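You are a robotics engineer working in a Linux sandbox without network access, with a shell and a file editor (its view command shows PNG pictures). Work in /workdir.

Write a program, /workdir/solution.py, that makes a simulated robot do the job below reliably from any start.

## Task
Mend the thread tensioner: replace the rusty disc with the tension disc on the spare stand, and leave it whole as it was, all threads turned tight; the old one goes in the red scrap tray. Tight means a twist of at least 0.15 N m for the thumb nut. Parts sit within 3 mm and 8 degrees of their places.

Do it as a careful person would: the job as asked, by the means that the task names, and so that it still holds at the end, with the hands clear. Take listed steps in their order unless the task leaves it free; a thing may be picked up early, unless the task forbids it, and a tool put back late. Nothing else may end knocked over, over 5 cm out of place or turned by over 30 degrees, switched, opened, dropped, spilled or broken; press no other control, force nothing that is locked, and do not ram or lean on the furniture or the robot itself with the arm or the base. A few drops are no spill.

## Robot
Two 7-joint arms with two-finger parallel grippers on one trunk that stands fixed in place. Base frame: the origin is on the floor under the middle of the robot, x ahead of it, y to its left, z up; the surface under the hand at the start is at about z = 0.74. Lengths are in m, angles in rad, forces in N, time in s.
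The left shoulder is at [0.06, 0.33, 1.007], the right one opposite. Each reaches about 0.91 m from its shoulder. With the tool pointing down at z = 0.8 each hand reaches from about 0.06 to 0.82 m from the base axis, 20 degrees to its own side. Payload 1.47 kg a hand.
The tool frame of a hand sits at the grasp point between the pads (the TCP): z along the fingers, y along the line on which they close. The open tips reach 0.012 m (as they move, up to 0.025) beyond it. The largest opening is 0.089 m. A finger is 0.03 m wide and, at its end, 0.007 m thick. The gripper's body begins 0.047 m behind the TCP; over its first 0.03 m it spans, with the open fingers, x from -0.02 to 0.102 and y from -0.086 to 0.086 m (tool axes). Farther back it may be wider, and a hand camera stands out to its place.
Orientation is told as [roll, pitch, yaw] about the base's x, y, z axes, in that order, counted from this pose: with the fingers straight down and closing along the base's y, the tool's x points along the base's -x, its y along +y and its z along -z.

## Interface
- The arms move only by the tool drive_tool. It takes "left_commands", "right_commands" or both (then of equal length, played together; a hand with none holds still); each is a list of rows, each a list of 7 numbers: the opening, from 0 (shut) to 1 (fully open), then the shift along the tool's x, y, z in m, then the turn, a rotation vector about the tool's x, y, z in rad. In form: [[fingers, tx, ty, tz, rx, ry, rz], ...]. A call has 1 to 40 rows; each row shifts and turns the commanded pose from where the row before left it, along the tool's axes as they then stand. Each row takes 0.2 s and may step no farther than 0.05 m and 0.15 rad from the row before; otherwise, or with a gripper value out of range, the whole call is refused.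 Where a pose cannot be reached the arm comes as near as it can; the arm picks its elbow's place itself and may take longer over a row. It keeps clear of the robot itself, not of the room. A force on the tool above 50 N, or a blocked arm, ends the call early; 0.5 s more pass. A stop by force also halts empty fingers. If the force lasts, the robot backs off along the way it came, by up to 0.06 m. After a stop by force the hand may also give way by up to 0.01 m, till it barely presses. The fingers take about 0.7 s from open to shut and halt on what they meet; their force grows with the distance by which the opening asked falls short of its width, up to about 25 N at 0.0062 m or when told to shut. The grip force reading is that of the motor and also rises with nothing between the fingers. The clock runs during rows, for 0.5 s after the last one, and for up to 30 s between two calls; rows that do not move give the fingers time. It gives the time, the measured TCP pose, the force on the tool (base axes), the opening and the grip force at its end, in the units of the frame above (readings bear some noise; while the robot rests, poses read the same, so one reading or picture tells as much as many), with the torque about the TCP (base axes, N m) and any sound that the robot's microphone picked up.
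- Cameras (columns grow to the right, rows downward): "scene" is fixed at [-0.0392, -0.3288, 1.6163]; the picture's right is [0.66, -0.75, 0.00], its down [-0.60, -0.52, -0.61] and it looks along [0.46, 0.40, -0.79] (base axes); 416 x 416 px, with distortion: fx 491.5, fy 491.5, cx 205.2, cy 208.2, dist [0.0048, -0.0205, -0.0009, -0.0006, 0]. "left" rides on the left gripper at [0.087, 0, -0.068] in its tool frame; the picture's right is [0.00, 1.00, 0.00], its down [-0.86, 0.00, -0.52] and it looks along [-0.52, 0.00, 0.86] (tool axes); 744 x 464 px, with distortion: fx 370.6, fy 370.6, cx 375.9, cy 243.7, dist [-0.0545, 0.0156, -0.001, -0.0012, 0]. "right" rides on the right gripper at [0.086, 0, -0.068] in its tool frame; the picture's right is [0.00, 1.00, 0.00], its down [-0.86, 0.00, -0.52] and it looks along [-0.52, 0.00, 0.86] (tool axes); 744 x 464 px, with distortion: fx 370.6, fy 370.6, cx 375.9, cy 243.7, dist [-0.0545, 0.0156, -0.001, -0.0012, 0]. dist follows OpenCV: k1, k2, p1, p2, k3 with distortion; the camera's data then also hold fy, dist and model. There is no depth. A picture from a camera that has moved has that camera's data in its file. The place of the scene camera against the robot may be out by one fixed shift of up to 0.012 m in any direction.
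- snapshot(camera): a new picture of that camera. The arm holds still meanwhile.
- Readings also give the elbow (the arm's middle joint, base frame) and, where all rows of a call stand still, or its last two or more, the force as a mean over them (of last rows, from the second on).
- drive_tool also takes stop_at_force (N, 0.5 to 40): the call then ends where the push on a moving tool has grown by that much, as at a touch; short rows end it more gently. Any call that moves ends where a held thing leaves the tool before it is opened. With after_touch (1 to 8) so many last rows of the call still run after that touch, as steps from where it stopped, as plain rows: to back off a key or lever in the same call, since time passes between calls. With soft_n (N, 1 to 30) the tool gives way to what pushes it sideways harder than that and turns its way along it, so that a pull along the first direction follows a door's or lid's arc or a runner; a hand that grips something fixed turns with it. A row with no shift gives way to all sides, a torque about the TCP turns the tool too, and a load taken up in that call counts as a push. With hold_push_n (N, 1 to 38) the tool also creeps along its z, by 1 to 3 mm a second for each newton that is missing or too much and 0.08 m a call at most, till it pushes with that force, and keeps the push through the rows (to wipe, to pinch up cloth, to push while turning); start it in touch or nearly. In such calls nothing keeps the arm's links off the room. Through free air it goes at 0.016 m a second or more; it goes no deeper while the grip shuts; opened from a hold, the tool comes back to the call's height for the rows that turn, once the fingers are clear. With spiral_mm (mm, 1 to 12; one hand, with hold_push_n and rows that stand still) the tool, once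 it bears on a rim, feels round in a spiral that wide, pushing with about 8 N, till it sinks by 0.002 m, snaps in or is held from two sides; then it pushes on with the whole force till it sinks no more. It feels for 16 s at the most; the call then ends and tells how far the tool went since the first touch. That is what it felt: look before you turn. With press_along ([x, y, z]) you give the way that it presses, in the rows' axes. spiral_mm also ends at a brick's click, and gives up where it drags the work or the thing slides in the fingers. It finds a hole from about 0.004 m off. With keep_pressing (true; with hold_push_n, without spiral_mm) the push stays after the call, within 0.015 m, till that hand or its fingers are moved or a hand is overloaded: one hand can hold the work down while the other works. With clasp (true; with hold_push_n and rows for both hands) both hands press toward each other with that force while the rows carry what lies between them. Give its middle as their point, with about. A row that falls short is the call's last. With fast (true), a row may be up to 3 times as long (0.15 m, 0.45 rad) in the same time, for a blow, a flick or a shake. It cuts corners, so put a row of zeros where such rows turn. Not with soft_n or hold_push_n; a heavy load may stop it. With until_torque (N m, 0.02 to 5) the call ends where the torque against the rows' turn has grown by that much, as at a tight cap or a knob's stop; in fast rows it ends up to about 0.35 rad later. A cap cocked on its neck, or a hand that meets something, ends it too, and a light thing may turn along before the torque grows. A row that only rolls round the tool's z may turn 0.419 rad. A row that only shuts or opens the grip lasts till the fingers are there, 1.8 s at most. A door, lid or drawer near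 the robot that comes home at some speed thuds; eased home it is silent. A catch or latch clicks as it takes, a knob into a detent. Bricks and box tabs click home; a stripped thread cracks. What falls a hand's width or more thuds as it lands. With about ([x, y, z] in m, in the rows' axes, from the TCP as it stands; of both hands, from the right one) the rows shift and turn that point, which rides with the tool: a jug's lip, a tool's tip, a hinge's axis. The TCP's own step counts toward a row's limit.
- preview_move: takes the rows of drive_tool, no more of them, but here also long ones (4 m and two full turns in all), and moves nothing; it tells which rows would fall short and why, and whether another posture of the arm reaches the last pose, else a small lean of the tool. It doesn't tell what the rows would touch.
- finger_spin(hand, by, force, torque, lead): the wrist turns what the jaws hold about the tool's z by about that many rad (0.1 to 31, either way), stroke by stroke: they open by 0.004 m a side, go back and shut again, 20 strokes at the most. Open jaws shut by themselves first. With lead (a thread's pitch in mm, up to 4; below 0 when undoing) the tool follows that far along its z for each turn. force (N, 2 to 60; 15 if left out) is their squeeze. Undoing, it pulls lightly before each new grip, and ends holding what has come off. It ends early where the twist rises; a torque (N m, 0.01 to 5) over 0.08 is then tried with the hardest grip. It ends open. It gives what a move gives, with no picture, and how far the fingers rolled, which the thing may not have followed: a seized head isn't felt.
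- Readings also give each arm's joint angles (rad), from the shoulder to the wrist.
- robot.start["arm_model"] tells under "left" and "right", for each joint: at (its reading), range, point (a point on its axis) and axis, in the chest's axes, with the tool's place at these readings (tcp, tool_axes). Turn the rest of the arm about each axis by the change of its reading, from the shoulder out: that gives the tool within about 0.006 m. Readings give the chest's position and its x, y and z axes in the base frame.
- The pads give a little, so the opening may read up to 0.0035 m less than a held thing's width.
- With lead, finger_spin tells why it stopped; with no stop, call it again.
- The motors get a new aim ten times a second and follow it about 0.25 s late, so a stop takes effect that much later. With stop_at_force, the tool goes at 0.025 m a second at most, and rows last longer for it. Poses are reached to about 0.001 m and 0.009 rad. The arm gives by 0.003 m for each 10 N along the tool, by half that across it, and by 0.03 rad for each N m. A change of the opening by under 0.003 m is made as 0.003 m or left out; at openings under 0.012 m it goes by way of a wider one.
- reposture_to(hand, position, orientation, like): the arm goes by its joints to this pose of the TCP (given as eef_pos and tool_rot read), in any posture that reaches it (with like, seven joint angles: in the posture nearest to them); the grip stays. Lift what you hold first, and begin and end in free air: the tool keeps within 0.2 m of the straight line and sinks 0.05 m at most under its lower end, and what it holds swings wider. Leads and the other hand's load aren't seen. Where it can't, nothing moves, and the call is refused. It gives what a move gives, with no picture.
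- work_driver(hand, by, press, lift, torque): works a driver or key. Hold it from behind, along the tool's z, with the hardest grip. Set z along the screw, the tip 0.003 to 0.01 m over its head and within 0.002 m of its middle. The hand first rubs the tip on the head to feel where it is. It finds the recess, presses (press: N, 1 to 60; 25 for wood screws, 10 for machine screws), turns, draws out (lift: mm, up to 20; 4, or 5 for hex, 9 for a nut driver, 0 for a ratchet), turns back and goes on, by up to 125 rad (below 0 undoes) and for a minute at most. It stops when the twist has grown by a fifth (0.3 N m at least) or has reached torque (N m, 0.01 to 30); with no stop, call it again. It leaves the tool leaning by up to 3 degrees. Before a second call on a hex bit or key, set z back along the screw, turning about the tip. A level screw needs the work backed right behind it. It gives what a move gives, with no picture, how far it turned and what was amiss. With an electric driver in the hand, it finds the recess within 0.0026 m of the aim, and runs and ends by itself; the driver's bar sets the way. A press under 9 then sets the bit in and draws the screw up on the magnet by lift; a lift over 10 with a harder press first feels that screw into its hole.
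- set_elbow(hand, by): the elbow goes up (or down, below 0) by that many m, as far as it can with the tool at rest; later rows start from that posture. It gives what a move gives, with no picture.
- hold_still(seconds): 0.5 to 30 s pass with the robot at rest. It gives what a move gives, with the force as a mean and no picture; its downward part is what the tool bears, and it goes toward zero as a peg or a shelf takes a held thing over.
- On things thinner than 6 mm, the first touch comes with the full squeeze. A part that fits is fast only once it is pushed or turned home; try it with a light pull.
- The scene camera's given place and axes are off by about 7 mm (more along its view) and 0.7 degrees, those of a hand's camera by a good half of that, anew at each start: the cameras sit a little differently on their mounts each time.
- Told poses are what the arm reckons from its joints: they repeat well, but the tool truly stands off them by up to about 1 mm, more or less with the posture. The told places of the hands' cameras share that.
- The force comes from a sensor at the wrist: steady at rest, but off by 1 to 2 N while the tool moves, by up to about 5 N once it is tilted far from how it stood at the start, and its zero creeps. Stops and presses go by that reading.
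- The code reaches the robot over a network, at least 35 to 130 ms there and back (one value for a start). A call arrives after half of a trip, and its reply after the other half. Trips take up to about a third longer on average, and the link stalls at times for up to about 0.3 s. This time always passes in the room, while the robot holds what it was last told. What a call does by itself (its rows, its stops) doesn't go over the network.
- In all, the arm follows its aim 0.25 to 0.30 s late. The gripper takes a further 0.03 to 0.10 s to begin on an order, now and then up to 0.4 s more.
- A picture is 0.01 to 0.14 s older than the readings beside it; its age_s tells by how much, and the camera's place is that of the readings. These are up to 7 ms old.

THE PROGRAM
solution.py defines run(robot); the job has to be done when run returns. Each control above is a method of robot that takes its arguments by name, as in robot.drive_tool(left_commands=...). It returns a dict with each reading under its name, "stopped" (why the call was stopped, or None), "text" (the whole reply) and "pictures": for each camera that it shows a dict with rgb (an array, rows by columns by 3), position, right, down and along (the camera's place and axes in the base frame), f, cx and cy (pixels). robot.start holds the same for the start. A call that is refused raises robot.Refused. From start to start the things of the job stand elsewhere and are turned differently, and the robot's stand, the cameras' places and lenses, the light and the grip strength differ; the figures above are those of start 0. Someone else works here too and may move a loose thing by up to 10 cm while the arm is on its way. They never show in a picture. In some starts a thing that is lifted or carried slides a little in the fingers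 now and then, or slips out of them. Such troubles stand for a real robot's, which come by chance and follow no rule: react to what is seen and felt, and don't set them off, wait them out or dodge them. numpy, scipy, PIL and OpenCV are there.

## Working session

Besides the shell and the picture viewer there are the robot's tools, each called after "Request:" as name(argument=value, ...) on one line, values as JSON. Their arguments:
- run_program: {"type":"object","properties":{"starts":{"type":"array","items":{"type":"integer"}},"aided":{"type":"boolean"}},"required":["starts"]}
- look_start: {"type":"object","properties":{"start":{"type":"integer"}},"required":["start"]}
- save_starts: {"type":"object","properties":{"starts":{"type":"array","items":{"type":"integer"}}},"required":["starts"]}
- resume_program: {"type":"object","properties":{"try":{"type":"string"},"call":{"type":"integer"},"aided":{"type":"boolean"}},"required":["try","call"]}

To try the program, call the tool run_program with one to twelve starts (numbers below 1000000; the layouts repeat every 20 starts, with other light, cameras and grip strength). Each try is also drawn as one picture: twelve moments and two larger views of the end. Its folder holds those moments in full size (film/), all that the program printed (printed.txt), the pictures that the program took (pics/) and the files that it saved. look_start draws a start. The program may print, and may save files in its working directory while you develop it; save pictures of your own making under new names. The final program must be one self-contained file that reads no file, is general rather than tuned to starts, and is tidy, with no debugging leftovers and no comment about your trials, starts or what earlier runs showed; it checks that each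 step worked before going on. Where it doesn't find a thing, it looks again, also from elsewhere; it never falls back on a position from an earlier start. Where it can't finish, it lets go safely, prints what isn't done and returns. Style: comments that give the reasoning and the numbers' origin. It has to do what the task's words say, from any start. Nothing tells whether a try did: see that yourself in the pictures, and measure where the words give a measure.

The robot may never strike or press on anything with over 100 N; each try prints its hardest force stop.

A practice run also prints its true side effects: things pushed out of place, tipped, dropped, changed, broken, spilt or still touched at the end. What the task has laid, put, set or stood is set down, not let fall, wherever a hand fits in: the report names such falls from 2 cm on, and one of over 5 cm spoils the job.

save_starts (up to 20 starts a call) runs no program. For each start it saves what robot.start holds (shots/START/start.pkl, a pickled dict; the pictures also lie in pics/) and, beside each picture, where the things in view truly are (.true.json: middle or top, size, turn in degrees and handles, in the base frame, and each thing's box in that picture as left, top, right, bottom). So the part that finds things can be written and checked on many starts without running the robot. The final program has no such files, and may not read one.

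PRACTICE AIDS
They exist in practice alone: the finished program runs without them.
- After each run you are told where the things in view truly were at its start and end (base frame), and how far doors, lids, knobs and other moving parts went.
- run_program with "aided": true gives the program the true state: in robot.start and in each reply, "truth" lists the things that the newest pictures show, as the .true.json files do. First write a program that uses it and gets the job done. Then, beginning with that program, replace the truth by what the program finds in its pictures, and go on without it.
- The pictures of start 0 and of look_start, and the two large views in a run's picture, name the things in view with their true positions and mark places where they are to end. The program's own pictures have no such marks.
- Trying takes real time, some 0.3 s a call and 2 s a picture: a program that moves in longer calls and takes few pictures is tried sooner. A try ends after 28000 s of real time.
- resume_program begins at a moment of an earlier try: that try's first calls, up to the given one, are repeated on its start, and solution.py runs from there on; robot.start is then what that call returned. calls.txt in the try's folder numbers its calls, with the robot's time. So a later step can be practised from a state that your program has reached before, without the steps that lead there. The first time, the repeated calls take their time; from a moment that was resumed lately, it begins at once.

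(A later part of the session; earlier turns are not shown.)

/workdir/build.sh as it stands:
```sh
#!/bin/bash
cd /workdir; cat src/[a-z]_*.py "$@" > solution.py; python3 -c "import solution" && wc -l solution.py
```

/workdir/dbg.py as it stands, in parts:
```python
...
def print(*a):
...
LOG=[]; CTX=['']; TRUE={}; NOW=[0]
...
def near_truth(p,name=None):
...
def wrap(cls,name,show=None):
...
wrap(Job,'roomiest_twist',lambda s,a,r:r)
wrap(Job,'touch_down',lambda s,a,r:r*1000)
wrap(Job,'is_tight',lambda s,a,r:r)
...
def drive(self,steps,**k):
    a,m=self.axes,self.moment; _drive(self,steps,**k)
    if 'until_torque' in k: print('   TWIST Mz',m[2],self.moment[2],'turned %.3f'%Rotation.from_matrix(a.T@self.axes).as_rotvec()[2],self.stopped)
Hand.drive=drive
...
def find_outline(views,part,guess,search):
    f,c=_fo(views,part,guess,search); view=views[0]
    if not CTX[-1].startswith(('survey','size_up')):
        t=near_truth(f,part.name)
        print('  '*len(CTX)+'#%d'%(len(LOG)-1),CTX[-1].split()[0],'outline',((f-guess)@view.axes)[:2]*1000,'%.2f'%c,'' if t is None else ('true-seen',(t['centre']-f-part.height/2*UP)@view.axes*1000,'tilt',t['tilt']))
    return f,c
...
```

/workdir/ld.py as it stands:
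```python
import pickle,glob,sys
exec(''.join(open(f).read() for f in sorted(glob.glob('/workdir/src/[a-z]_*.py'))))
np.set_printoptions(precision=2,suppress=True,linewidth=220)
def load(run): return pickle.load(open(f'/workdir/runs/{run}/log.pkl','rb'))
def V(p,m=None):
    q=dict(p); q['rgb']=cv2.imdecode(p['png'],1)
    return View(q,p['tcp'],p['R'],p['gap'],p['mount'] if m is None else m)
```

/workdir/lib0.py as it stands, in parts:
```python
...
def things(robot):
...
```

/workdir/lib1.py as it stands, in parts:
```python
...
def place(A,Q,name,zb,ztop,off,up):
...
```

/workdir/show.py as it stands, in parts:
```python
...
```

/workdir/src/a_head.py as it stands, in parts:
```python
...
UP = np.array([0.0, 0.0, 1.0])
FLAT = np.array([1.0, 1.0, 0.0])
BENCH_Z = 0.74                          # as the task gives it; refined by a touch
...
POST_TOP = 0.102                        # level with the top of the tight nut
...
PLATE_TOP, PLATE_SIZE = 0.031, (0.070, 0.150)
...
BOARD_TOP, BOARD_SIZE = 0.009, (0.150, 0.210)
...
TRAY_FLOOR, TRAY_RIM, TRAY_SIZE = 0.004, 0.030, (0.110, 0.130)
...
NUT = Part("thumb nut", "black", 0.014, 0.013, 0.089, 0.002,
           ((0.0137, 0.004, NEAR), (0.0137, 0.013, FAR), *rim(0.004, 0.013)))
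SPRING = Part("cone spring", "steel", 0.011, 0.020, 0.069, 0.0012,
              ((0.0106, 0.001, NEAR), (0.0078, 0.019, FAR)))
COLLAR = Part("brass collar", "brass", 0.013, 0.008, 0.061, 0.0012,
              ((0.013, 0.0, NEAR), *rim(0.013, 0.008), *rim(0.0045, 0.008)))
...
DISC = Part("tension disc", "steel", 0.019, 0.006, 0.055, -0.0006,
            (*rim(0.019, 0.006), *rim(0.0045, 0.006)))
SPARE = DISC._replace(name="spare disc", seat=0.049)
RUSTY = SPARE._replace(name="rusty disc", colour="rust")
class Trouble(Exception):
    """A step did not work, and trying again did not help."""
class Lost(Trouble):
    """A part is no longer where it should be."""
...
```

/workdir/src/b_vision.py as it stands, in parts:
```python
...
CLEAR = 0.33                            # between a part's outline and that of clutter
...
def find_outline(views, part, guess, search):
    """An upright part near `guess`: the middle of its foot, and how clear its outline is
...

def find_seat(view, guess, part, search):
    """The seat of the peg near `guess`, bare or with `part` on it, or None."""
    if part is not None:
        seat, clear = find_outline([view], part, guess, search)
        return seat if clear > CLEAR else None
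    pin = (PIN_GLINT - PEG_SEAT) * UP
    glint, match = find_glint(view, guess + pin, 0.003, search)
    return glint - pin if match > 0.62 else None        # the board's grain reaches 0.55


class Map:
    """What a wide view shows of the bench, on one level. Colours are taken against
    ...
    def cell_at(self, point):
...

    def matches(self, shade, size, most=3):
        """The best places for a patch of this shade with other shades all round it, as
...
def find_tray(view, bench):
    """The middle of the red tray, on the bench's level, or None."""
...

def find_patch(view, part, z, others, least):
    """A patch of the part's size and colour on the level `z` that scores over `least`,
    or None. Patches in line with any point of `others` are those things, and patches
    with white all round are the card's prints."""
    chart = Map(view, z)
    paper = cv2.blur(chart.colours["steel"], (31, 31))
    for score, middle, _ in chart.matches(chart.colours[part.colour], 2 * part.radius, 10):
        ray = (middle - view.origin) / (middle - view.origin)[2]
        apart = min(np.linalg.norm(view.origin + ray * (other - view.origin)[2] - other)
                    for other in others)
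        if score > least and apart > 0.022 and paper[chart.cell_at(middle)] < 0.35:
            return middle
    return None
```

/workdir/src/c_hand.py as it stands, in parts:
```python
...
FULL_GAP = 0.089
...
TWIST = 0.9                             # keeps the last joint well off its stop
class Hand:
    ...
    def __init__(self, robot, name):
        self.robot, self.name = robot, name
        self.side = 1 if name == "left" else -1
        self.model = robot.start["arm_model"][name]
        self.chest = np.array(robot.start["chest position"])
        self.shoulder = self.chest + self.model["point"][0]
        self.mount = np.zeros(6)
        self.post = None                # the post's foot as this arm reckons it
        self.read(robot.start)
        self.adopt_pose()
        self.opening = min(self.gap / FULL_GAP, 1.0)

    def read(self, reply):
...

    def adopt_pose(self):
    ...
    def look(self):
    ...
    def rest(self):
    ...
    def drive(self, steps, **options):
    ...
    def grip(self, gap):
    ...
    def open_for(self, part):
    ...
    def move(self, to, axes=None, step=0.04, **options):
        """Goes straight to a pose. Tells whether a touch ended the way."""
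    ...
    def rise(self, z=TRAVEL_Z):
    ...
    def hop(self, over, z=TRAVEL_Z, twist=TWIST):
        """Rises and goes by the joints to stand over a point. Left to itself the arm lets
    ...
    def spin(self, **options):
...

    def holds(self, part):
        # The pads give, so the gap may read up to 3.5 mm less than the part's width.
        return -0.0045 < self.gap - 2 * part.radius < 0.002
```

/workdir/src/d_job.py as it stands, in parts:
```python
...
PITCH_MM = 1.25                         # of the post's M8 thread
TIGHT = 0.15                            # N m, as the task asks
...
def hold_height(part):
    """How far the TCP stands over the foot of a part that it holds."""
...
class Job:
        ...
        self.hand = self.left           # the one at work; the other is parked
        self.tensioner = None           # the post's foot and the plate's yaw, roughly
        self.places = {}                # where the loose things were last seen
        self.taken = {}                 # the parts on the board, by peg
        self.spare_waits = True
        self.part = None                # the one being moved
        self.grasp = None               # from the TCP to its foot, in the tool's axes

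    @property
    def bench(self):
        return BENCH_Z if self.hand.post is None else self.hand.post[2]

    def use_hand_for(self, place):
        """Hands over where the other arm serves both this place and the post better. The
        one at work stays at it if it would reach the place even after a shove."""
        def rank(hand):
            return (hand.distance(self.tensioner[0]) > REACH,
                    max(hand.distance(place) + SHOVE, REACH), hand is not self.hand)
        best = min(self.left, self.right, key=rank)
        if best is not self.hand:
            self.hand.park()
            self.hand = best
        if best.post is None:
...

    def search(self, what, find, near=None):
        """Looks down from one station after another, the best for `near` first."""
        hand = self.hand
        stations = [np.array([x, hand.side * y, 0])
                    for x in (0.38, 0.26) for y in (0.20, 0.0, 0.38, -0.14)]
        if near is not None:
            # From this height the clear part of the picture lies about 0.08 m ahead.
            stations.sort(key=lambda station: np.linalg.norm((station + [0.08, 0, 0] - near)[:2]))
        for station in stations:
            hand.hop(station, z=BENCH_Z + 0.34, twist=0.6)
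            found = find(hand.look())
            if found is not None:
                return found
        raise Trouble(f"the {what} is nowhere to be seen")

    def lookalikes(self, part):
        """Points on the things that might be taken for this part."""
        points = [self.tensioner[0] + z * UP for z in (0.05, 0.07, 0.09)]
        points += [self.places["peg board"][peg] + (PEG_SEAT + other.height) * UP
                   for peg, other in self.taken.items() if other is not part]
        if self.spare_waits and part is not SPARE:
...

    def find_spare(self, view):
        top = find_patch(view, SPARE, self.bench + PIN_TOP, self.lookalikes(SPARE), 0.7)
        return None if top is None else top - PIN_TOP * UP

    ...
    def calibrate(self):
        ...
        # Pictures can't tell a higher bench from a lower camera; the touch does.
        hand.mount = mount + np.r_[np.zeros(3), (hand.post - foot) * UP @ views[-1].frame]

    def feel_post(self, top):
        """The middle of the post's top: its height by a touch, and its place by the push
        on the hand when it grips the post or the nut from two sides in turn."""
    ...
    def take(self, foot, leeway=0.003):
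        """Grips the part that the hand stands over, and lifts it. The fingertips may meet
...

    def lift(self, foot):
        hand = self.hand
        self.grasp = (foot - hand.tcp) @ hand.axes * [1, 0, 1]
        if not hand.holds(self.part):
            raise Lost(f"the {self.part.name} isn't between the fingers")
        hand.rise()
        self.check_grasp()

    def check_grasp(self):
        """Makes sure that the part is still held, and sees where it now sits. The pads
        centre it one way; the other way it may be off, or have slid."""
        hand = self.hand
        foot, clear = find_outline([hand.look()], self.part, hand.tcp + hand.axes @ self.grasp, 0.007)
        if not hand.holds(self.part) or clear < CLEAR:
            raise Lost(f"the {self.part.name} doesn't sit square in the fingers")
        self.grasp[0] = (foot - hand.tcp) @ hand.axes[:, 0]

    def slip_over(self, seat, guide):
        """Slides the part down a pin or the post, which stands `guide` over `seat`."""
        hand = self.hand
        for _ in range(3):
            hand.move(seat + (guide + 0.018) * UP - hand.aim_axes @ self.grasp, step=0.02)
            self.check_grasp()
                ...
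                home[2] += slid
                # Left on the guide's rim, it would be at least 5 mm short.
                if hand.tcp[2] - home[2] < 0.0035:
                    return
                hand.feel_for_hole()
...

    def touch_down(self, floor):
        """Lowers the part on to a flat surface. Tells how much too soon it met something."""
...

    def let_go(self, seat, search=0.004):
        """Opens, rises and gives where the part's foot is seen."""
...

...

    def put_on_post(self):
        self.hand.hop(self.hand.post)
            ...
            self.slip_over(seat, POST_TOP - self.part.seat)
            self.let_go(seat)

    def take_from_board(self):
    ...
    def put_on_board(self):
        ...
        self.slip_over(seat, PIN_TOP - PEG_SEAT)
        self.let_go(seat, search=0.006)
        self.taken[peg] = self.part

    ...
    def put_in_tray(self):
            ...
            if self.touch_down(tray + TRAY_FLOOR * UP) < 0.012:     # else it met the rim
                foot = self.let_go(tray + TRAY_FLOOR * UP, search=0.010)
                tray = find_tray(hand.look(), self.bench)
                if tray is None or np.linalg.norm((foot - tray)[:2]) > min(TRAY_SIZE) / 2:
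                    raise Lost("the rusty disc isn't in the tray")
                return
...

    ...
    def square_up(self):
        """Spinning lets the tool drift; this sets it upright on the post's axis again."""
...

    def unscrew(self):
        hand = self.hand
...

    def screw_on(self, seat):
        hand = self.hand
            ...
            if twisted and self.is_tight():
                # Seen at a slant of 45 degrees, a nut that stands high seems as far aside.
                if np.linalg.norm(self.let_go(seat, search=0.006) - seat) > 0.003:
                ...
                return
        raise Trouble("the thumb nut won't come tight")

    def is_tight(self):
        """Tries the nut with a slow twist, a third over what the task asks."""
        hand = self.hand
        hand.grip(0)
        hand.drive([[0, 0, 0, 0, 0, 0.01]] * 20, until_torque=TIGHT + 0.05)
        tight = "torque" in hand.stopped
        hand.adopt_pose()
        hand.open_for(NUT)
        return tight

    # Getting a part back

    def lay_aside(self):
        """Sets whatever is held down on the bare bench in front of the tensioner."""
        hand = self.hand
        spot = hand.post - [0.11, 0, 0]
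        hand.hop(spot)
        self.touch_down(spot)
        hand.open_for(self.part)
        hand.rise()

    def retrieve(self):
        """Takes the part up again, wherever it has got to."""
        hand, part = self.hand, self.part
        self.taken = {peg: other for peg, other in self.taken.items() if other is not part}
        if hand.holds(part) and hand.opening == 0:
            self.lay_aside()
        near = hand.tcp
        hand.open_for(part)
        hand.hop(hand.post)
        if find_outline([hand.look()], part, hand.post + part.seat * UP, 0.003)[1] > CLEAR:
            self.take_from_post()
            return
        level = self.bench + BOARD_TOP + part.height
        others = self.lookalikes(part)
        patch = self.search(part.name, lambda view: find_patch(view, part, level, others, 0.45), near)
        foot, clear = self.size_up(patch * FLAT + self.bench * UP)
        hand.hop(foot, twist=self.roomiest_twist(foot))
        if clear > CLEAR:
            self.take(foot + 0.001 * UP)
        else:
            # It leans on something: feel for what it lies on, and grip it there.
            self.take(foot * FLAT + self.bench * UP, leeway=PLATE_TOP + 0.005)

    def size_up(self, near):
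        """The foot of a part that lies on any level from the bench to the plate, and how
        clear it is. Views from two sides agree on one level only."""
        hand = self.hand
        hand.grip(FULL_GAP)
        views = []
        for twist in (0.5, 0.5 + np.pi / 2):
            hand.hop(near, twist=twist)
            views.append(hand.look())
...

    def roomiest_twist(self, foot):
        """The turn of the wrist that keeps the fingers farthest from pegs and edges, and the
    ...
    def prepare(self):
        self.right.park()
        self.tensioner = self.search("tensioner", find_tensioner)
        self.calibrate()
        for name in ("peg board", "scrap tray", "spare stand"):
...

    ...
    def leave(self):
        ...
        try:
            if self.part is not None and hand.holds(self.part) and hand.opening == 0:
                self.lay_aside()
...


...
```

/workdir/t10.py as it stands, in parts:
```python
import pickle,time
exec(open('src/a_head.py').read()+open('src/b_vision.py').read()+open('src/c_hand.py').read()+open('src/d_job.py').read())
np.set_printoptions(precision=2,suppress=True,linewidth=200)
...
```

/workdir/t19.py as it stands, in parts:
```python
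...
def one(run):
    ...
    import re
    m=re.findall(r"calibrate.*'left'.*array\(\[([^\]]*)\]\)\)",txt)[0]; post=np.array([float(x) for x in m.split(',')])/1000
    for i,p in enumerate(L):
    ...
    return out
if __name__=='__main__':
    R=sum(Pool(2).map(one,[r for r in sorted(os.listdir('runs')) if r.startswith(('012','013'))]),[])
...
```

```bash
cd /workdir && ls runs/012_start0 | head; sed -i "s#txt=open(f'runs/{run}/dbg.txt').read()#txt=open(f'runs/{run}/dbg.txt' if run.startswith('013') else f'runs/{run}/printed.txt').read()#" t19.py && python3 t19.py; grep -B6 -A4 -h "check_grasp outline \[ *-\(2.7\|2.2\|1.7\)" runs/013_*/dbg.txt | cut -c1-170
```

```text
calls.txt
film
film.png
log.pkl
pics
printed.txt
solution.py
survey scrap tray [ 450.7 -242.3  741.2]
survey spare stand [ 644.7 -139.8  741.2]
take_from_post thumb nut  t=59
  spin  (array([580.1,  60.4, 861. ]), 0.0415, -17.977, '')
  spin  (array([580.7,  59.8, 863.1]), 0.0415, -15.708, '')
  spin  (array([580.5,  59.2, 869.8]), 0.0276, -6.283, 'it has come off its thread and is still held')
      #12 check_grasp outline [-2.7 -0.5] 0.67 ('true-seen', array([ 2.8,  0.1, -0.6]), 'tilt', 1)
  check_grasp thumb nut  (array([-2.4,  0. , 27.6]), 0.0276)
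put_on_board thumb nut  t=250
      #13 pin [0.6 0. ] 0.86
      #14 pin [-0.2  0.1] 0.85
--
      lower True [0.4 0.1 3.8] [-0.5 -0.2  0.1]
      #30 let_go outline [-0.5 -0.2] 0.82 ('true-seen', array([ 0.1, -0.9,  0.2]), 'tilt', 0)
take_from_post rusty disc  t=362
        #31 check_grasp outline [0.6 0.3] 0.66 ('true-seen', array([-0.9,  0.1, -0.2]), 'tilt', 0)
    check_grasp rusty disc  (array([ 0.5,  0. , 23.2]), 0.0376)
put_in_tray rusty disc  t=375
      #33 check_grasp outline [-2.2  0.4] 0.58 ('true-seen', array([ 1.4, -0.8, -0.6]), 'tilt', 0)
  check_grasp rusty disc  (array([-1.7,  0. , 23.2]), 0.0376)
      lower True [-0.2 -0.2  9.1] [ 0.5 -0.3  0. ]
  touch_down rusty disc  1.8008415235888364
      #34 let_go outline [ 2.1 -0.2] 0.67 ('true-seen', array([-0.1, -0.2,  0.2]), 'tilt', 0)
--
survey scrap tray [ 394.9 -137.7  739.7]
survey spare stand [552.8  10.6 739.7]
take_from_post thumb nut  t=60
  spin  (array([479.5, 160.5, 858.9]), 0.042, -17.453, '')
  spin  (array([480.3, 159.5, 862.3]), 0.042, -15.708, '')
  spin  (array([479.8, 159.3, 868.5]), 0.0279, -6.283, 'it has come off its thread and is still held')
      #12 check_grasp outline [-1.7 -0.1] 0.74 ('true-seen', array([ 0.9, -0.2, -1.7]), 'tilt', 0)
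  check_grasp thumb nut  (array([-1.2,  0. , 27.8]), 0.0279)
put_on_board thumb nut  t=243
      #13 pin [-2.2 -0.1] 0.92
      #14 pin [ 0.3 -0.1] 0.89multiprocessing.pool.RemoteTraceback: 
"""
Traceback (most recent call last):
  File "/workdir/t19.py", line 13, in one
    part=[q for n,q in P.items() if p['tag'].endswith(n)][0]
         ~~~~~~~~~~~~~~~~~~~~~~~~~~~~~~~~~~~~~~~~~~~~~~~~^^^
IndexError: list index out of range
"""

The above exception was the direct cause of the following exception:

Traceback (most recent call last):
  File "/workdir/t19.py", line 22, in <module>
    R=sum(Pool(2).map(one,[r for r in sorted(os.listdir('runs')) if r.startswith(('012','013'))]),[])
          ~~~~~~~~~~~^^^^^^^^^^^^^^^^^^^^^^^^^^^^^^^^^^^^^^^^^^^^^^^^^^^^^^^^^^^^^^^^^^^^^^^^^^^^
IndexError: list index out of range
```

```bash
cd /workdir && sed -n 10,24p runs/013_start13/dbg.txt | cut -c1-170; sed -i "s/('012','013')/('013',)/" t19.py && python3 t19.py; python3 - <<'E'
from ld import *
L=load('013_start13')
for i in (12,13,14,15,31,32,33):
    p=L[i]; ts=[t for t in p['truth'] if np.linalg.norm(np.array(t['centre'])-p['tcp'])<0.035]
    print(i,p['hand'],p['age_s'],[((np.array(t['centre'])-p['tcp'])@p['R']*1000) for t in ts],(np.array(p['position'])-p['tcp'])@p['R']*1000, Rotation.from_matrix(p['R'].T@np.column_stack([p['right'],p['down'],p['along']])).as_rotvec()*1000)
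E
python3 show.py 013_start13 12,15,31,33
```

```text
  spin  (array([580.5,  59.2, 869.8]), 0.0276, -6.283, 'it has come off its thread and is still held')
      #12 check_grasp outline [-2.7 -0.5] 0.67 ('true-seen', array([ 2.8,  0.1, -0.6]), 'tilt', 1)
  check_grasp thumb nut  (array([-2.4,  0. , 27.6]), 0.0276)
put_on_board thumb nut  t=250
      #13 pin [0.6 0. ] 0.86
      #14 pin [-0.2  0.1] 0.85
        #15 check_grasp outline [0.5 1. ] 0.59 ('true-seen', array([ 2.4, -0.5, -0.2]), 'tilt', 1)
    check_grasp thumb nut  (array([-1.9,  0. , 27.6]), 0.0276)
      lower False [-1.   0.6 -0.1] [0.1 0.3 0.2]
      lower True [-0.   0.4  2.5] [0.  0.2 0.5]
      #16 let_go outline [ 1.3 -1. ] 0.56 ('true-seen', array([0. , 0.3, 0.7]), 'tilt', 0)
take_from_post cone spring  t=271
        #17 check_grasp outline [-0.7  0.2] 0.59 ('true-seen', array([1.5, 0.6, 1.4]), 'tilt', 0)
    check_grasp cone spring  (array([-1.2, -0. , 26.3]), 0.0192)
put_on_board cone spring  t=287
12 left 0.018 [array([ 0.45, -0.42, 20.5 ])] [ 86.58  -0.13 -67.27] [-422.87 -425.01 1527.49]
13 left 0.021 [array([-0.77,  0.07, 19.9 ])] [ 86.39  -0.75 -67.8 ] [-425.77 -425.52 1527.6 ]
14 left 0.033 [array([ 0.25,  0.75, 20.3 ])] [ 86.48  -0.24 -67.  ] [-426.3  -423.37 1528.13]
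15 left 0.035 [array([ 0.45,  0.53, 20.9 ])] [ 86.78   0.03 -67.  ] [-426.26 -423.45 1528.46]
31 left 0.037 [] [ 86.61  -0.2  -67.16] [-425.73 -422.9  1527.98]
32 right 0.022 [] [ 87.32  -0.27 -67.87] [-423.46 -423.52 1528.7 ]
33 right 0.027 [] [ 87.26  -0.29 -67.8 ] [-424.65 -425.03 1528.11]multiprocessing.pool.RemoteTraceback: 
"""
Traceback (most recent call last):
  File "/workdir/t19.py", line 13, in one
    part=[q for n,q in P.items() if p['tag'].endswith(n)][0]
         ~~~~~~~~~~~~~~~~~~~~~~~~~~~~~~~~~~~~~~~~~~~~~~~~^^^
IndexError: list index out of range
"""

The above exception was the direct cause of the following exception:

Traceback (most recent call last):
  File "/workdir/t19.py", line 22, in <module>
    R=sum(Pool(2).map(one,[r for r in sorted(os.listdir('runs')) if r.startswith(('013',))]),[])
          ~~~~~~~~~~~^^^^^^^^^^^^^^^^^^^^^^^^^^^^^^^^^^^^^^^^^^^^^^^^^^^^^^^^^^^^^^^^^^^^^^^
IndexError: list index out of range
```

View /workdir/pics/a.png

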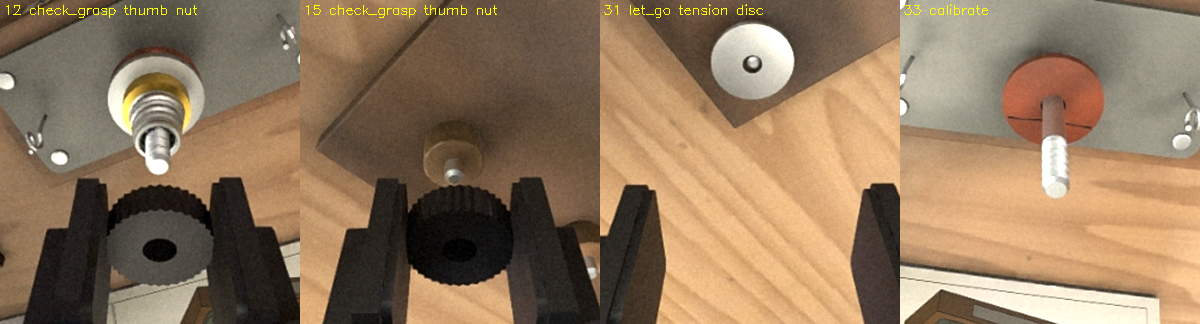

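```bash
cd /workdir && sed -i "s/p\['tag'\].endswith(n)/n in p['tag']/" t19.py && python3 t19.py; grep -c feel_for_hole runs/013_*/dbg.txt; grep -h "lower True" runs/013_*/dbg.txt | awk '{gsub(/\]/,"");print}' | sed 's/.*True \[//; s/\[.*//' | awk '{print $3}' | sort -n | tr '\n' ' '
```

```text
thumb nut True 
 off [0.8 1.3 0.9 0.3 0.1] 
 c [0.65 0.6  0.67 0.64 0.61] 
 tight [0.65 0.6  0.67 0.64 0.61]
thumb nut False 
 off [1.1 2.  0.6 5.6 0.6] 
 c [0.13 0.2  0.2  0.15 0.16] 
 tight [0.13 0.11 0.2  0.14 0.16]
cone spring True 
 off [1.  0.7 1.3 0.7 0.4] 
 c [0.42 0.47 0.53 0.58 0.44] 
 tight [0.42 0.47 0.53 0.58 0.44]
cone spring False 
 off [3.6 3.7 2.5 5.7 3.1 3. ] 
 c [0.24 0.29 0.34 0.36 0.26 0.31] 
 tight [0.09 0.02 0.15 0.15 0.1  0.1 ]
brass collar True 
 off [0.6 0.3 0.6 0.9 0.5 0.1] 
 c [0.47 0.4  0.49 0.39 0.42 0.45] 
 tight [0.47 0.4  0.49 0.39 0.42 0.45]
brass collar False 
 off [4.1 4.4 4.  3.5 3.5 3.7] 
 c [0.12 0.08 0.2  0.18 0.1  0.16] 
 tight [0.06 0.06 0.13 0.06 0.02 0.07]
tension disc True 
 off [0.3 1.  1.  0.7 0.2 0.5] 
 c [0.46 0.5  0.52 0.5  0.48 0.48] 
 tight [0.46 0.5  0.52 0.5  0.48 0.48]
tension disc False 
 off [4.  2.6 3.2 2.9] 
 c [0.46 0.46 0.45 0.44] 
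 tight [0.08 0.38 0.28 0.23]
spare disc True 
 off [1.  0.9 0.2 0.2] 
 c [0.53 0.5  0.52 0.48] 
 tight [0.53 0.5  0.52 0.48]
runs/013_start1/dbg.txt:1
runs/013_start13/dbg.txt:0
runs/013_start2/dbg.txt:4
runs/013_start3/dbg.txt:0
runs/013_start4/dbg.txt:1
runs/013_start6/dbg.txt:1
runs/013_start7/dbg.txt:0
runs/013_start9/dbg.txt:1
2.5 2.9 3. 3.1 3.2 3.3 3.3 3.3 3.4 3.4 3.5 3.6 3.6 3.6 3.6 3.7 3.7 3.8 3.8 3.8 3.8 3.9 3.9 3.9 4. 4. 4. 4. 4. 4. 4. 4.1 4.1 4.1 4.1 4.1 4.1 4.1 4.1 4.1 4.1 4.1 4.2 4.2 4.2 4.2 4.2 4.2 4.3 4.3 4.3 4.3 4.4 4.4 4.6 4.7 4.8 6.5 8.2 8.3 8.5 8.6 8.6 8.8 8.9 9.1 11.7 12.2 12.4 12.4 12.4 12.4 12.5 12.6 12.6 12.7 12.9 13.2 22.7 22.8 29. 29.2 34.8 36. 56.7 
```

```bash
cd /workdir && cat > t20.py <<'E'
from ld import *
import os,re
from multiprocessing import Pool
P={p.name:p for p in (NUT,SPRING,COLLAR,DISC,SPARE,RUSTY)}
ORDER=[SPARE,DISC,COLLAR,SPRING,NUT]
def one(run):
    L=load(run); out=[]
    txt=open(f'runs/{run}/dbg.txt').read()
    m=re.findall(r"calibrate.*'left'.*array\(\[([^\]]*)\]\)\)",txt)[0]; post=np.array([float(x) for x in m.split(',')])/1000
    for i,p in enumerate(L):
        if not p['tag'].startswith('let_go') or p['hand']!='left': continue
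        part=[q for n,q in P.items() if n in p['tag']][0]
        if np.linalg.norm((p['tcp']-post)[:2])>0.01: continue
        v=V(p)
        for q in ORDER[ORDER.index(part):][:2]:
            r=[]
            for z in np.arange(q.seat,POST_TOP+0.001,0.002):
                s=post+z*UP; f,c=find_outline([v],q,s,0.004)
                if np.linalg.norm(f-s)<0.002: r.append((round(float(c),2),round(z*1000)))
            out.append((q.name,q is part,max(r) if r else None))
    return out
if __name__=='__main__':
    R=sum(Pool(2).map(one,[r for r in sorted(os.listdir('runs')) if r.startswith(('013',))]),[])
    for n in P:
      for pres in (True,False):
        a=[x[2] for x in R if x[0]==n and x[1]==pres]
        if a: print(n,pres,a)
E
python3 t20.py
```

```text
thumb nut True [(0.65, 89), (0.6, 89), (0.67, 89), (0.64, 89), (0.61, 89)]
thumb nut False [(0.13, 89), (0.2, 89), (0.2, 89), (0.16, 93), (0.16, 89)]
cone spring True [(0.46, 71), (0.47, 69), (0.53, 69), (0.58, 69), (0.46, 71)]
cone spring False [(0.25, 77), None, None, (0.09, 95), (0.05, 91), None]
brass collar True [(0.47, 61), (0.4, 63), (0.49, 61), (0.39, 61), (0.42, 61), (0.45, 61)]
brass collar False [(0.12, 75), (0.07, 75), (0.06, 91), (0.17, 75), (0.06, 77), (0.07, 93)]
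tension disc True [(0.46, 55), (0.5, 55), (0.52, 57), (0.5, 55), (0.48, 55), (0.48, 55)]
tension disc False [(0.15, 77), (0.12, 95), (0.16, 75), (0.1, 97)]
spare disc True [(0.53, 51), (0.5, 51), (0.52, 49), (0.48, 51)]
```

```bash
cd /workdir && cp -r src src_v2 && python3 - <<'E'
import re
def sub(path,old,new):
    s=open(path).read(); assert s.count(old)==1,(path,old,s.count(old)); open(path,'w').write(s.replace(old,new))
def between(path,a,b,new):
    s=open(path).read(); i=s.index(a); j=s.index(b,i) if b else len(s); open(path,'w').write(s[:i]+new+s[j:])
B,C,D='src/b_vision.py','src/c_hand.py','src/d_job.py'
sub(B,'''def find_seat(view''','''def sits_at(view, part, foot, play):
    """Whether the part is seen upright within `play` of a place. The search goes wider,
    so that a like part one step down the post is known by its offset."""
    seen, clear = find_outline([view], part, foot, play + 0.002)
    return clear > CLEAR and np.linalg.norm(seen - foot) < play


def find_seat(view''')
between(B,'def find_patch(',None,'''def find_patch(view, part, z, others, before=None):
    """A patch of the part's size and colour on the level `z`, or None. Patches in line
    with any point of `others` are those things. Given an earlier picture from the same
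    station only what is new counts, and then a faint or lopsided patch will do."""
    chart = Map(view, z)
    shade, least = chart.colours[part.colour], 0.7
    if before is not None:
        # Widening the old patches by two cells covers the arm's play.
        old = cv2.dilate(Map(before, z).colours[part.colour], np.ones((5, 5), np.uint8))
        shade, least = np.maximum(shade - old, 0), 0.15
    paper = cv2.blur(chart.colours["steel"], (31, 31)) if before is None else 0 * shade
    for score, middle, _ in chart.matches(shade, 2 * part.radius, 10):
        ray = (middle - view.origin) / (middle - view.origin)[2]
        apart = min(np.linalg.norm(view.origin + ray * (other - view.origin)[2] - other)
                    for other in others)
        # With white all round, it is one of the card's prints.
        if score > least and apart > 0.022 and paper[chart.cell_at(middle)] < 0.35:
            return middle
    return None
''')
sub(C,'''        self.post = None                # the post's foot as this arm reckons it
''','''        self.post = None                # the post's foot as this arm reckons it
        self.first_views = []           # the bench before this hand has moved anything
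''')
sub(C,'''    def holds(self, part):
''','''    @property
    def laden(self):
        """Whether the fingers are shut on something thicker than the post."""
        return self.opening == 0 and self.gap > 0.010

    def holds(self, part):
''')
between(D,'    def search(self','    def lookalikes','''    def look_round(self, near):
        """Wide pictures from one station after another, the best for `near` first."""
        hand = self.hand
        stations = [np.array([x, hand.side * y, 0])
                    for x in (0.38, 0.26) for y in (0.20, 0.0, 0.38, -0.14)]
        # From this height the clear part of the picture lies about 0.08 m ahead.
        stations.sort(key=lambda station: np.linalg.norm((station + [0.08, 0, 0] - near)[:2]))
        for station in stations:
            hand.hop(station, z=BENCH_Z + 0.34, twist=0.6)
            yield hand.look()

    def search(self, what, find, near):
        for view in self.look_round(near):
            found = find(view)
            if found is not None:
                return found
        raise Trouble(f"the {what} is nowhere to be seen")

''')
sub(D,"self.lookalikes(SPARE), 0.7)","self.lookalikes(SPARE))")
sub(D,'''self.search("tensioner", find_tensioner)
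''','''self.search("tensioner", find_tensioner, self.left.tcp + [0.08, 0, 0])
''')
sub(D,'''(hand.post - foot) * UP @ views[-1].frame]
''','''(hand.post - foot) * UP @ views[-1].frame]
        hand.grip(FULL_GAP)
        hand.first_views = list(self.look_round(foot))
''')
between(D,'    def lift(self','    def slip_over','''    def lift(self, foot):
        hand = self.hand
        self.grasp = (foot - hand.tcp) @ hand.axes * [1, 0, 1]
        if not hand.holds(self.part):
            hand.open_for(self.part)
            raise Lost(f"the {self.part.name} isn't between the fingers")
        hand.rise()
        self.check_grasp()

    def check_grasp(self):
        """Makes sure that the part is still held as it was gripped, and sees just where. The
        camera looks at a slant and can't tell a slide along the fingers from one across
        them, so anything over the usual 1.5 mm calls for a fresh grip."""
        hand = self.hand
        held = hand.tcp + hand.axes @ self.grasp
        foot, clear = find_outline([hand.look()], self.part, held, 0.005)
        across = (foot - held) @ hand.axes[:, 0]
        if not hand.holds(self.part) or clear < CLEAR or abs(across) > 0.0018:
            raise Lost(f"the {self.part.name} has slid in the fingers")
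        self.grasp[0] += across

''')
sub(D,'''                # Left on the guide's rim, it would be at least 5 mm short.
                if hand.tcp[2] - home[2] < 0.0035:
''','''                # Left on the guide's rim, it would be 6 mm short, less any unseen slide.
                if hand.tcp[2] - home[2] < 0.002:
''')
between(D,'    def let_go(self','    def put_on_post','''    def let_go(self, seat, play):
        """Opens, rises and makes sure that the part has stayed within `play` of its seat."""
        hand = self.hand
        hand.open_for(self.part)
        hand.rise()
        if not sits_at(hand.look(), self.part, seat, play):
            raise Lost(f"the {self.part.name} hasn't stayed in its place")

    def take_from_post(self, height=None):
        self.hand.hop(self.hand.post)
        foot = self.hand.post + (height or self.part.seat) * UP
        if self.part is NUT:
            self.unscrew(foot)
        else:
            self.take(foot)

''')
sub(D,'''            self.let_go(seat)
''','''            self.let_go(seat, play=0.002)
''')
sub(D,'''        self.let_go(seat, search=0.006)
        self.taken''','''        self.let_go(seat, play=0.003)   # the pins are 3 mm thinner than the holes
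        self.taken''')
sub(D,'''                foot = self.let_go(tray + TRAY_FLOOR * UP, search=0.010)
                tray = find_tray(hand.look(), self.bench)
                if tray is None or np.linalg.norm((foot - tray)[:2]) > min(TRAY_SIZE) / 2:
''','''                self.let_go(tray + TRAY_FLOOR * UP, play=0.010)
                again = find_tray(hand.look(), self.bench)
                if again is None or np.linalg.norm(again - tray) > min(TRAY_SIZE) / 2:
''')
between(D,'    def unscrew(self','    def screw_on','''    def unscrew(self, foot):
        hand = self.hand
        hand.open_for(NUT)
        hand.move(foot + hold_height(NUT) * UP, step=0.01)
        for _ in range(6):              # a call makes under 3 turns, and the thread has 6.3
            self.square_up()
            hand.spin(by=-31, lead=-PITCH_MM)
            if hand.holds(NUT):
                # The last pull leaves its foot within 2 mm of the post's top: just where
                # the line of sight to it crosses the post's axis.
                view, top = hand.look(), hand.post + POST_TOP * UP
                sight = find_outline([view], NUT, top, 0.005)[0] - view.origin
                self.lift(view.origin + sight * (sight @ ((top - view.origin) * FLAT))
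                          / (sight @ (sight * FLAT)))
                return
        raise Trouble("the thumb nut won't come off")

''')
between(D,'                # Seen at a slant of 45','        raise Trouble("the thumb nut won\'t come tight")','''                # Seen at a slant, a nut that has jammed high up seems to stand aside.
                self.let_go(seat, play=0.0025)
                return
''')
between(D,'    def is_tight(self','    # Getting a part back','''    def is_tight(self):
        """Tries the nut with a standing twist, a third over what the task asks. The arm
        gives 0.03 rad for each N m, so a step adds 0.15 N m at the most."""
        hand = self.hand
        hand.rest()
        free = hand.moment[2]
        hand.grip(0)
        for _ in range(30):
            hand.drive([[0, 0, 0, 0, 0, 0.005], np.zeros(6), np.zeros(6)])
            tight = free - hand.moment[2] > TIGHT * 4 / 3
            if tight:
                break
        hand.open_for(NUT)
        hand.adopt_pose()
        return tight

''')
between(D,'    def lay_aside(self','    def size_up','''    def lay_aside(self):
        """Sets whatever is held down on the bare bench in front of the tensioner."""
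        hand = self.hand
        spot = hand.post - [0.11, 0, 0]
        hand.hop(spot)
        self.touch_down(spot)
        hand.open_for(self.part)
        hand.rise()
        return spot

    def retrieve(self):
        """Takes the part up afresh, wherever it has got to."""
        hand, part = self.hand, self.part
        self.taken = {peg: other for peg, other in self.taken.items() if other is not part}
        hand.rest()
        if hand.laden:
            near = self.lay_aside()
        else:
            lost_at = hand.tcp
            hand.open_for(part)
            hand.hop(hand.post)
            view = hand.look()
            for height in np.arange(part.seat, POST_TOP, 0.002):
                if sits_at(view, part, hand.post + height * UP, 0.002):
                    self.take_from_post(height)
                    return
            hand.grip(FULL_GAP)
            near = self.search(part.name, self.find_stray, lost_at) * FLAT + self.bench * UP
        foot, clear = self.size_up(near)
        hand.hop(foot, twist=self.roomiest_twist(foot))
        if clear > CLEAR:
            self.take(foot + 0.001 * UP)
        else:
            # It leans on something: feel for what it lies on, and grip it there.
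            self.take(foot * FLAT + self.bench * UP, leeway=PLATE_TOP + 0.005)

    def find_stray(self, view):
        before = min(self.hand.first_views, key=lambda old: np.linalg.norm(old.origin - view.origin))
        level = self.bench + BOARD_TOP + self.part.height
        patch = find_patch(view, self.part, level, self.lookalikes(self.part), before)
        # Back on its stand, the spare disc is no news.
        return self.find_spare(view) if patch is None and self.part is SPARE else patch

''')
sub(D,"if self.part is not None and hand.holds(self.part) and hand.opening == 0:","if self.part is not None and hand.laden:")
E
python3 - <<'E'
s=open('/workdir/dbg.py').read()
s=s.replace("""    if 'until_torque' in k: print('   TWIST Mz',m[2],self.moment[2],'turned %.3f'%Rotation.from_matrix(a.T@self.axes).as_rotvec()[2],self.stopped)""",
"""    if CTX[-1].startswith('is_tight'): print('   TWIST Mz',m[2],self.moment[2],'turned %.3f'%Rotation.from_matrix(a.T@self.axes).as_rotvec()[2],self.stopped)""")
s=s.replace("if not CTX[-1].startswith(('survey','size_up')):","if not CTX[-1].startswith(('survey','size_up','retrieve')):")
s=s.replace("wrap(Job,'touch_down'","wrap(Job,'find_stray',lambda s,a,r:('#%d'%(len(LOG)-1),None if r is None else r*1000,(near_truth(s.hand.tcp,s.part.name) or {}).get('centre')))\nwrap(Job,'touch_down'")
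open('/workdir/dbg.py','w').write(s)
E
./build.sh dbg.py
```

```text
1065 solution.py
```

Request:
run_program(starts=[11,12,14,15,16,17,18,19], aided=true)

```text
start 11: the program ran to its end; ended at 1070 s after 490 calls; force stops 0; side effects: none; picture: runs/014_start11/film.png
truly, at the start (base frame, m): tension disc middle [0.513, 0.088, 0.764], turned -79.0 degrees; tension disc middle [0.43, 0.21, 0.798], turned -90.0 degrees; brass collar middle [0.43, 0.21, 0.805], turned -90.0 degrees; cone spring middle [0.43, 0.21, 0.819], turned -90.0 degrees; thumb nut middle [0.43, 0.21, 0.835], turned -90.0 degrees; rusty disc middle [0.43, 0.21, 0.792], turned -90.0 degrees; red scrap tray top [0.427, -0.094, 0.744], turned -110.0 degrees; peg board middle [0.43, 0.46, 0.754], turned -90.0 degrees; scrap tray middle [0.427, -0.094, 0.755], turned -110.0 degrees; spare stand middle [0.504, 0.086, 0.754], turned -79.0 degrees
truly, at the end (base frame, m): tension disc middle [0.43, 0.21, 0.792], turned -70.0 degrees; tension disc middle [0.431, 0.21, 0.798], turned -98.0 degrees; brass collar middle [0.43, 0.21, 0.805], turned -91.0 degrees; cone spring middle [0.429, 0.21, 0.819], turned -80.0 degrees; thumb nut middle [0.43, 0.21, 0.835], turned 44.0 degrees; peg board middle [0.43, 0.46, 0.754], turned -90.0 degrees
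Trying again: the cone spring has slid in the fingers.
Giving up: the thumb nut won't come tight. Not done: refit the thumb nut.
END t=1070 pics=74

start 12: the program ran to its end; ended at 1073 s after 453 calls; force stops 0; side effects: none; picture: runs/014_start12/film.png
truly, at the start (base frame, m): tension disc middle [0.493, -0.044, 0.764], turned -100.0 degrees; tension disc middle [0.43, 0.16, 0.798], turned -90.0 degrees; brass collar middle [0.43, 0.16, 0.805], turned -90.0 degrees; cone spring middle [0.43, 0.16, 0.819], turned -90.0 degrees; thumb nut middle [0.43, 0.16, 0.835], turned -90.0 degrees; rusty disc middle [0.43, 0.16, 0.792], turned -90.0 degrees; red scrap tray top [0.304, -0.084, 0.744], turned -74.0 degrees; spare stand middle [0.483, -0.043, 0.754], turned -100.0 degrees; scrap tray middle [0.304, -0.084, 0.755], turned -74.0 degrees; peg board middle [0.43, 0.41, 0.754], turned -90.0 degrees; leaflet middle [0.702, 0.222, 0.873], turned -93.0 degrees
truly, at the end (base frame, m): tension disc middle [0.431, 0.16, 0.792], turned -84.0 degrees; tension disc middle [0.431, 0.159, 0.798], turned -90.0 degrees; brass collar middle [0.429, 0.159, 0.805], turned -91.0 degrees; cone spring middle [0.43, 0.16, 0.819], turned -88.0 degrees; thumb nut middle [0.43, 0.16, 0.835], turned 49.0 degrees; rusty disc middle [0.306, -0.083, 0.747], turned -124.0 degrees; red scrap tray top [0.304, -0.084, 0.744], turned -74.0 degrees; peg board middle [0.43, 0.41, 0.754], turned -90.0 degrees
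Giving up: the thumb nut won't come tight. Not done: refit the thumb nut.
END t=1073 pics=71

start 14: the program ran to its end; ended at 971 s after 436 calls; force stops 0; side effects: none; picture: runs/014_start14/film.png
truly, at the start (base frame, m): felt washer middle [0.53, 0.21, 0.786], turned -90.0 degrees; tension disc middle [0.57, 0.068, 0.764], turned -80.0 degrees; tension disc middle [0.53, 0.21, 0.798], turned -90.0 degrees; brass collar middle [0.53, 0.21, 0.805], turned -90.0 degrees; cone spring middle [0.53, 0.21, 0.819], turned -90.0 degrees; thumb nut middle [0.53, 0.21, 0.835], turned -90.0 degrees; rusty disc middle [0.53, 0.21, 0.792], turned -90.0 degrees; red scrap tray top [0.469, -0.087, 0.744], turned -66.0 degrees; scrap tray middle [0.469, -0.087, 0.755], turned -66.0 degrees; spare stand middle [0.561, 0.066, 0.754], turned -80.0 degrees; peg board middle [0.53, 0.46, 0.754], turned -90.0 degrees
truly, at the end (base frame, m): tension disc middle [0.531, 0.21, 0.792], turned -68.0 degrees; tension disc middle [0.531, 0.21, 0.798], turned -91.0 degrees; brass collar middle [0.531, 0.21, 0.805], turned -92.0 degrees; cone spring middle [0.531, 0.21, 0.819], turned -91.0 degrees; thumb nut middle [0.53, 0.21, 0.835], turned 46.0 degrees; rusty disc middle [0.47, -0.087, 0.747], turned -122.0 degrees; red scrap tray top [0.469, -0.087, 0.744], turned -66.0 degrees; peg board middle [0.53, 0.46, 0.754], turned -90.0 degrees
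Giving up: the thumb nut won't come tight. Not done: refit the thumb nut.
END t=971 pics=69

start 15: the program ran to its end; ended at 991 s after 457 calls; force stops 0; side effects: none; picture: runs/014_start15/film.png
truly, at the start (base frame, m): tension disc middle [0.569, 0.061, 0.764], turned -103.0 degrees; tension disc middle [0.53, 0.21, 0.798], turned -90.0 degrees; brass collar middle [0.53, 0.21, 0.805], turned -90.0 degrees; cone spring middle [0.53, 0.21, 0.819], turned -90.0 degrees; thumb nut middle [0.53, 0.21, 0.835], turned -90.0 degrees; rusty disc middle [0.53, 0.21, 0.792], turned -90.0 degrees; red scrap tray top [0.409, 0.014, 0.744], turned -89.0 degrees; scrap tray middle [0.409, 0.014, 0.755], turned -89.0 degrees; peg board middle [0.53, 0.46, 0.754], turned -90.0 degrees; spare stand middle [0.56, 0.064, 0.754], turned -103.0 degrees
truly, at the end (base frame, m): tension disc middle [0.53, 0.21, 0.792], turned -91.0 degrees; tension disc middle [0.53, 0.21, 0.798], turned -92.0 degrees; brass collar middle [0.53, 0.21, 0.805], turned -92.0 degrees; cone spring middle [0.529, 0.209, 0.819], turned -90.0 degrees; thumb nut middle [0.53, 0.21, 0.835], turned 48.0 degrees; rusty disc middle [0.411, 0.013, 0.747], turned -119.0 degrees; red scrap tray top [0.409, 0.014, 0.744], turned -89.0 degrees; peg board middle [0.531, 0.459, 0.754], turned -90.0 degrees
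Giving up: the thumb nut won't come tight. Not done: refit the thumb nut.
END t=991 pics=69

start 16: the program ran to its end; ended at 1329 s after 644 calls; force stops 0; side effects: none; picture: runs/014_start16/film.png
truly, at the start (base frame, m): tension disc middle [0.623, -0.082, 0.764], turned -114.0 degrees; tension disc middle [0.53, 0.06, 0.798], turned -90.0 degrees; brass collar middle [0.53, 0.06, 0.805], turned -90.0 degrees; cone spring middle [0.53, 0.06, 0.819], turned -90.0 degrees; thumb nut middle [0.53, 0.06, 0.835], turned -90.0 degrees; rusty disc middle [0.53, 0.06, 0.792], turned -90.0 degrees; red scrap tray top [0.402, -0.099, 0.744], turned -64.0 degrees; scrap tray middle [0.402, -0.099, 0.755], turned -64.0 degrees; spare stand middle [0.613, -0.078, 0.754], turned -114.0 degrees; peg board middle [0.53, 0.31, 0.754], turned -90.0 degrees
truly, at the end (base frame, m): tension disc middle [0.53, 0.059, 0.792], turned -97.0 degrees; tension disc middle [0.53, 0.059, 0.798], turned -169.0 degrees; brass collar middle [0.53, 0.059, 0.805], turned -92.0 degrees; cone spring middle [0.529, 0.059, 0.819], turned -92.0 degrees; thumb nut middle [0.53, 0.06, 0.835], turned 65.0 degrees; rusty disc middle [0.405, -0.1, 0.747], turned -110.0 degrees; red scrap tray top [0.402, -0.099, 0.744], turned -64.0 degrees; peg board middle [0.534, 0.316, 0.754], turned -92.0 degrees
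Trying again: the thumb nut hasn't stayed in its place.
Trying again: the tension disc has slid in the fingers.
Trying again: it slipped out of the fingers.
Trying again: the tension disc hasn't stayed in its place.
Giving up: the thumb nut won't come tight. Not done: refit the thumb nut.
END t=1329 pics=112

start 17: the program ran to its end; ended at 1069 s after 504 calls; force stops 0; side effects: none; picture: runs/014_start17/film.png
truly, at the start (base frame, m): tension disc middle [0.529, -0.028, 0.764], turned -91.0 degrees; tension disc middle [0.43, 0.11, 0.798], turned -90.0 degrees; brass collar middle [0.43, 0.11, 0.805], turned -90.0 degrees; cone spring middle [0.43, 0.11, 0.819], turned -90.0 degrees; thumb nut middle [0.43, 0.11, 0.835], turned -90.0 degrees; rusty disc middle [0.43, 0.11, 0.792], turned -90.0 degrees; red scrap tray top [0.379, -0.195, 0.744], turned -66.0 degrees; scrap tray middle [0.379, -0.195, 0.755], turned -66.0 degrees; spare stand middle [0.519, -0.028, 0.754], turned -91.0 degrees; leaflet middle [0.702, -0.002, 0.873], turned -97.0 degrees; peg board middle [0.43, 0.36, 0.754], turned -90.0 degrees
truly, at the end (base frame, m): tension disc middle [0.43, 0.11, 0.792], turned -75.0 degrees; tension disc middle [0.431, 0.11, 0.798], turned -86.0 degrees; brass collar middle [0.43, 0.109, 0.805], turned -88.0 degrees; cone spring middle [0.429, 0.109, 0.819], turned -93.0 degrees; thumb nut middle [0.43, 0.11, 0.835], turned 60.0 degrees; rusty disc middle [0.38, -0.194, 0.747], turned -116.0 degrees; red scrap tray top [0.379, -0.195, 0.744], turned -66.0 degrees; peg board middle [0.43, 0.36, 0.754], turned -90.0 degrees; scrap tray middle [0.379, -0.195, 0.755], turned -66.0 degrees
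Giving up: the thumb nut won't come tight. Not done: refit the thumb nut.
END t=1069 pics=85

start 18: the program ran to its end; ended at 638 s after 294 calls; force stops 0; side effects: tn worn was dropped, not set down; rusty disc was let fall 9 cm into its place; picture: runs/014_start18/film.png
truly, at the start (base frame, m): tension disc middle [0.59, -0.144, 0.764], turned -93.0 degrees; tension disc middle [0.53, 0.06, 0.798], turned -90.0 degrees; brass collar middle [0.53, 0.06, 0.805], turned -90.0 degrees; cone spring middle [0.53, 0.06, 0.819], turned -90.0 degrees; thumb nut middle [0.53, 0.06, 0.835], turned -90.0 degrees; rusty disc middle [0.53, 0.06, 0.792], turned -90.0 degrees; red scrap tray top [0.426, -0.181, 0.744], turned -54.0 degrees; peg board middle [0.53, 0.31, 0.754], turned -90.0 degrees; scrap tray middle [0.426, -0.181, 0.755], turned -54.0 degrees; spare stand middle [0.58, -0.143, 0.754], turned -93.0 degrees; leaflet middle [0.802, 0.052, 0.873], turned -100.0 degrees
truly, at the end (base frame, m): felt washer middle [0.53, 0.06, 0.786], turned -89.0 degrees; tension disc middle [0.59, -0.144, 0.764], turned -93.0 degrees; tension disc middle [0.571, 0.38, 0.764], turned -50.0 degrees; brass collar middle [0.57, 0.31, 0.765], turned -58.0 degrees; cone spring middle [0.491, 0.349, 0.771], turned -57.0 degrees; thumb nut middle [0.571, 0.24, 0.767], turned 116.0 degrees; rusty disc middle [0.435, -0.158, 0.747], turned -138.0 degrees; red scrap tray top [0.432, -0.178, 0.744], turned -54.0 degrees; peg board middle [0.53, 0.31, 0.754], turned -90.0 degrees
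Trying again: it slipped out of the fingers.
Trying again: something is in the way of the rusty disc.
Trying again: something is in the way of the rusty disc.
Trying again: something is in the way of the rusty disc.
Trying again: something is in the way of the rusty disc.
Trying again: something is in the way of the rusty disc.
Giving up: the rusty disc keeps getting away. Not done: put the rusty disc in the tray; fit the spare disc; refit the tension disc; refit the brass collar; refit the cone spring; refit the thumb nut.
END t=638 pics=76

start 19: the program ran to its end; ended at 1067 s after 514 calls; force stops 0; side effects: none; picture: runs/014_start19/film.png
truly, at the start (base frame, m): felt washer middle [0.43, 0.06, 0.786], turned -90.0 degrees; tension disc middle [0.541, -0.11, 0.764], turned -64.0 degrees; tension disc middle [0.43, 0.06, 0.798], turned -90.0 degrees; brass collar middle [0.43, 0.06, 0.805], turned -90.0 degrees; cone spring middle [0.43, 0.06, 0.819], turned -90.0 degrees; thumb nut middle [0.43, 0.06, 0.835], turned -90.0 degrees; rusty disc middle [0.43, 0.06, 0.792], turned -90.0 degrees; red scrap tray top [0.34, -0.218, 0.744], turned -80.0 degrees; scrap tray middle [0.34, -0.218, 0.755], turned -80.0 degrees; peg board middle [0.43, 0.31, 0.754], turned -90.0 degrees; spare stand middle [0.532, -0.114, 0.754], turned -64.0 degrees; leaflet middle [0.699, 0.189, 0.873], turned -70.0 degrees
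truly, at the end (base frame, m): felt washer middle [0.43, 0.06, 0.786], turned -90.0 degrees; tension disc middle [0.43, 0.06, 0.792], turned -43.0 degrees; tension disc middle [0.431, 0.059, 0.798], turned -90.0 degrees; brass collar middle [0.43, 0.06, 0.805], turned -91.0 degrees; cone spring middle [0.43, 0.06, 0.819], turned -99.0 degrees; thumb nut middle [0.43, 0.06, 0.835], turned 52.0 degrees; rusty disc middle [0.341, -0.219, 0.747], turned -117.0 degrees; red scrap tray top [0.34, -0.218, 0.744], turned -80.0 degrees; peg board middle [0.43, 0.31, 0.754], turned -90.0 degrees; scrap tray middle [0.34, -0.218, 0.755], turned -80.0 degrees
Giving up: the thumb nut won't come tight. Not done: refit the thumb nut.
END t=1067 pics=84
```

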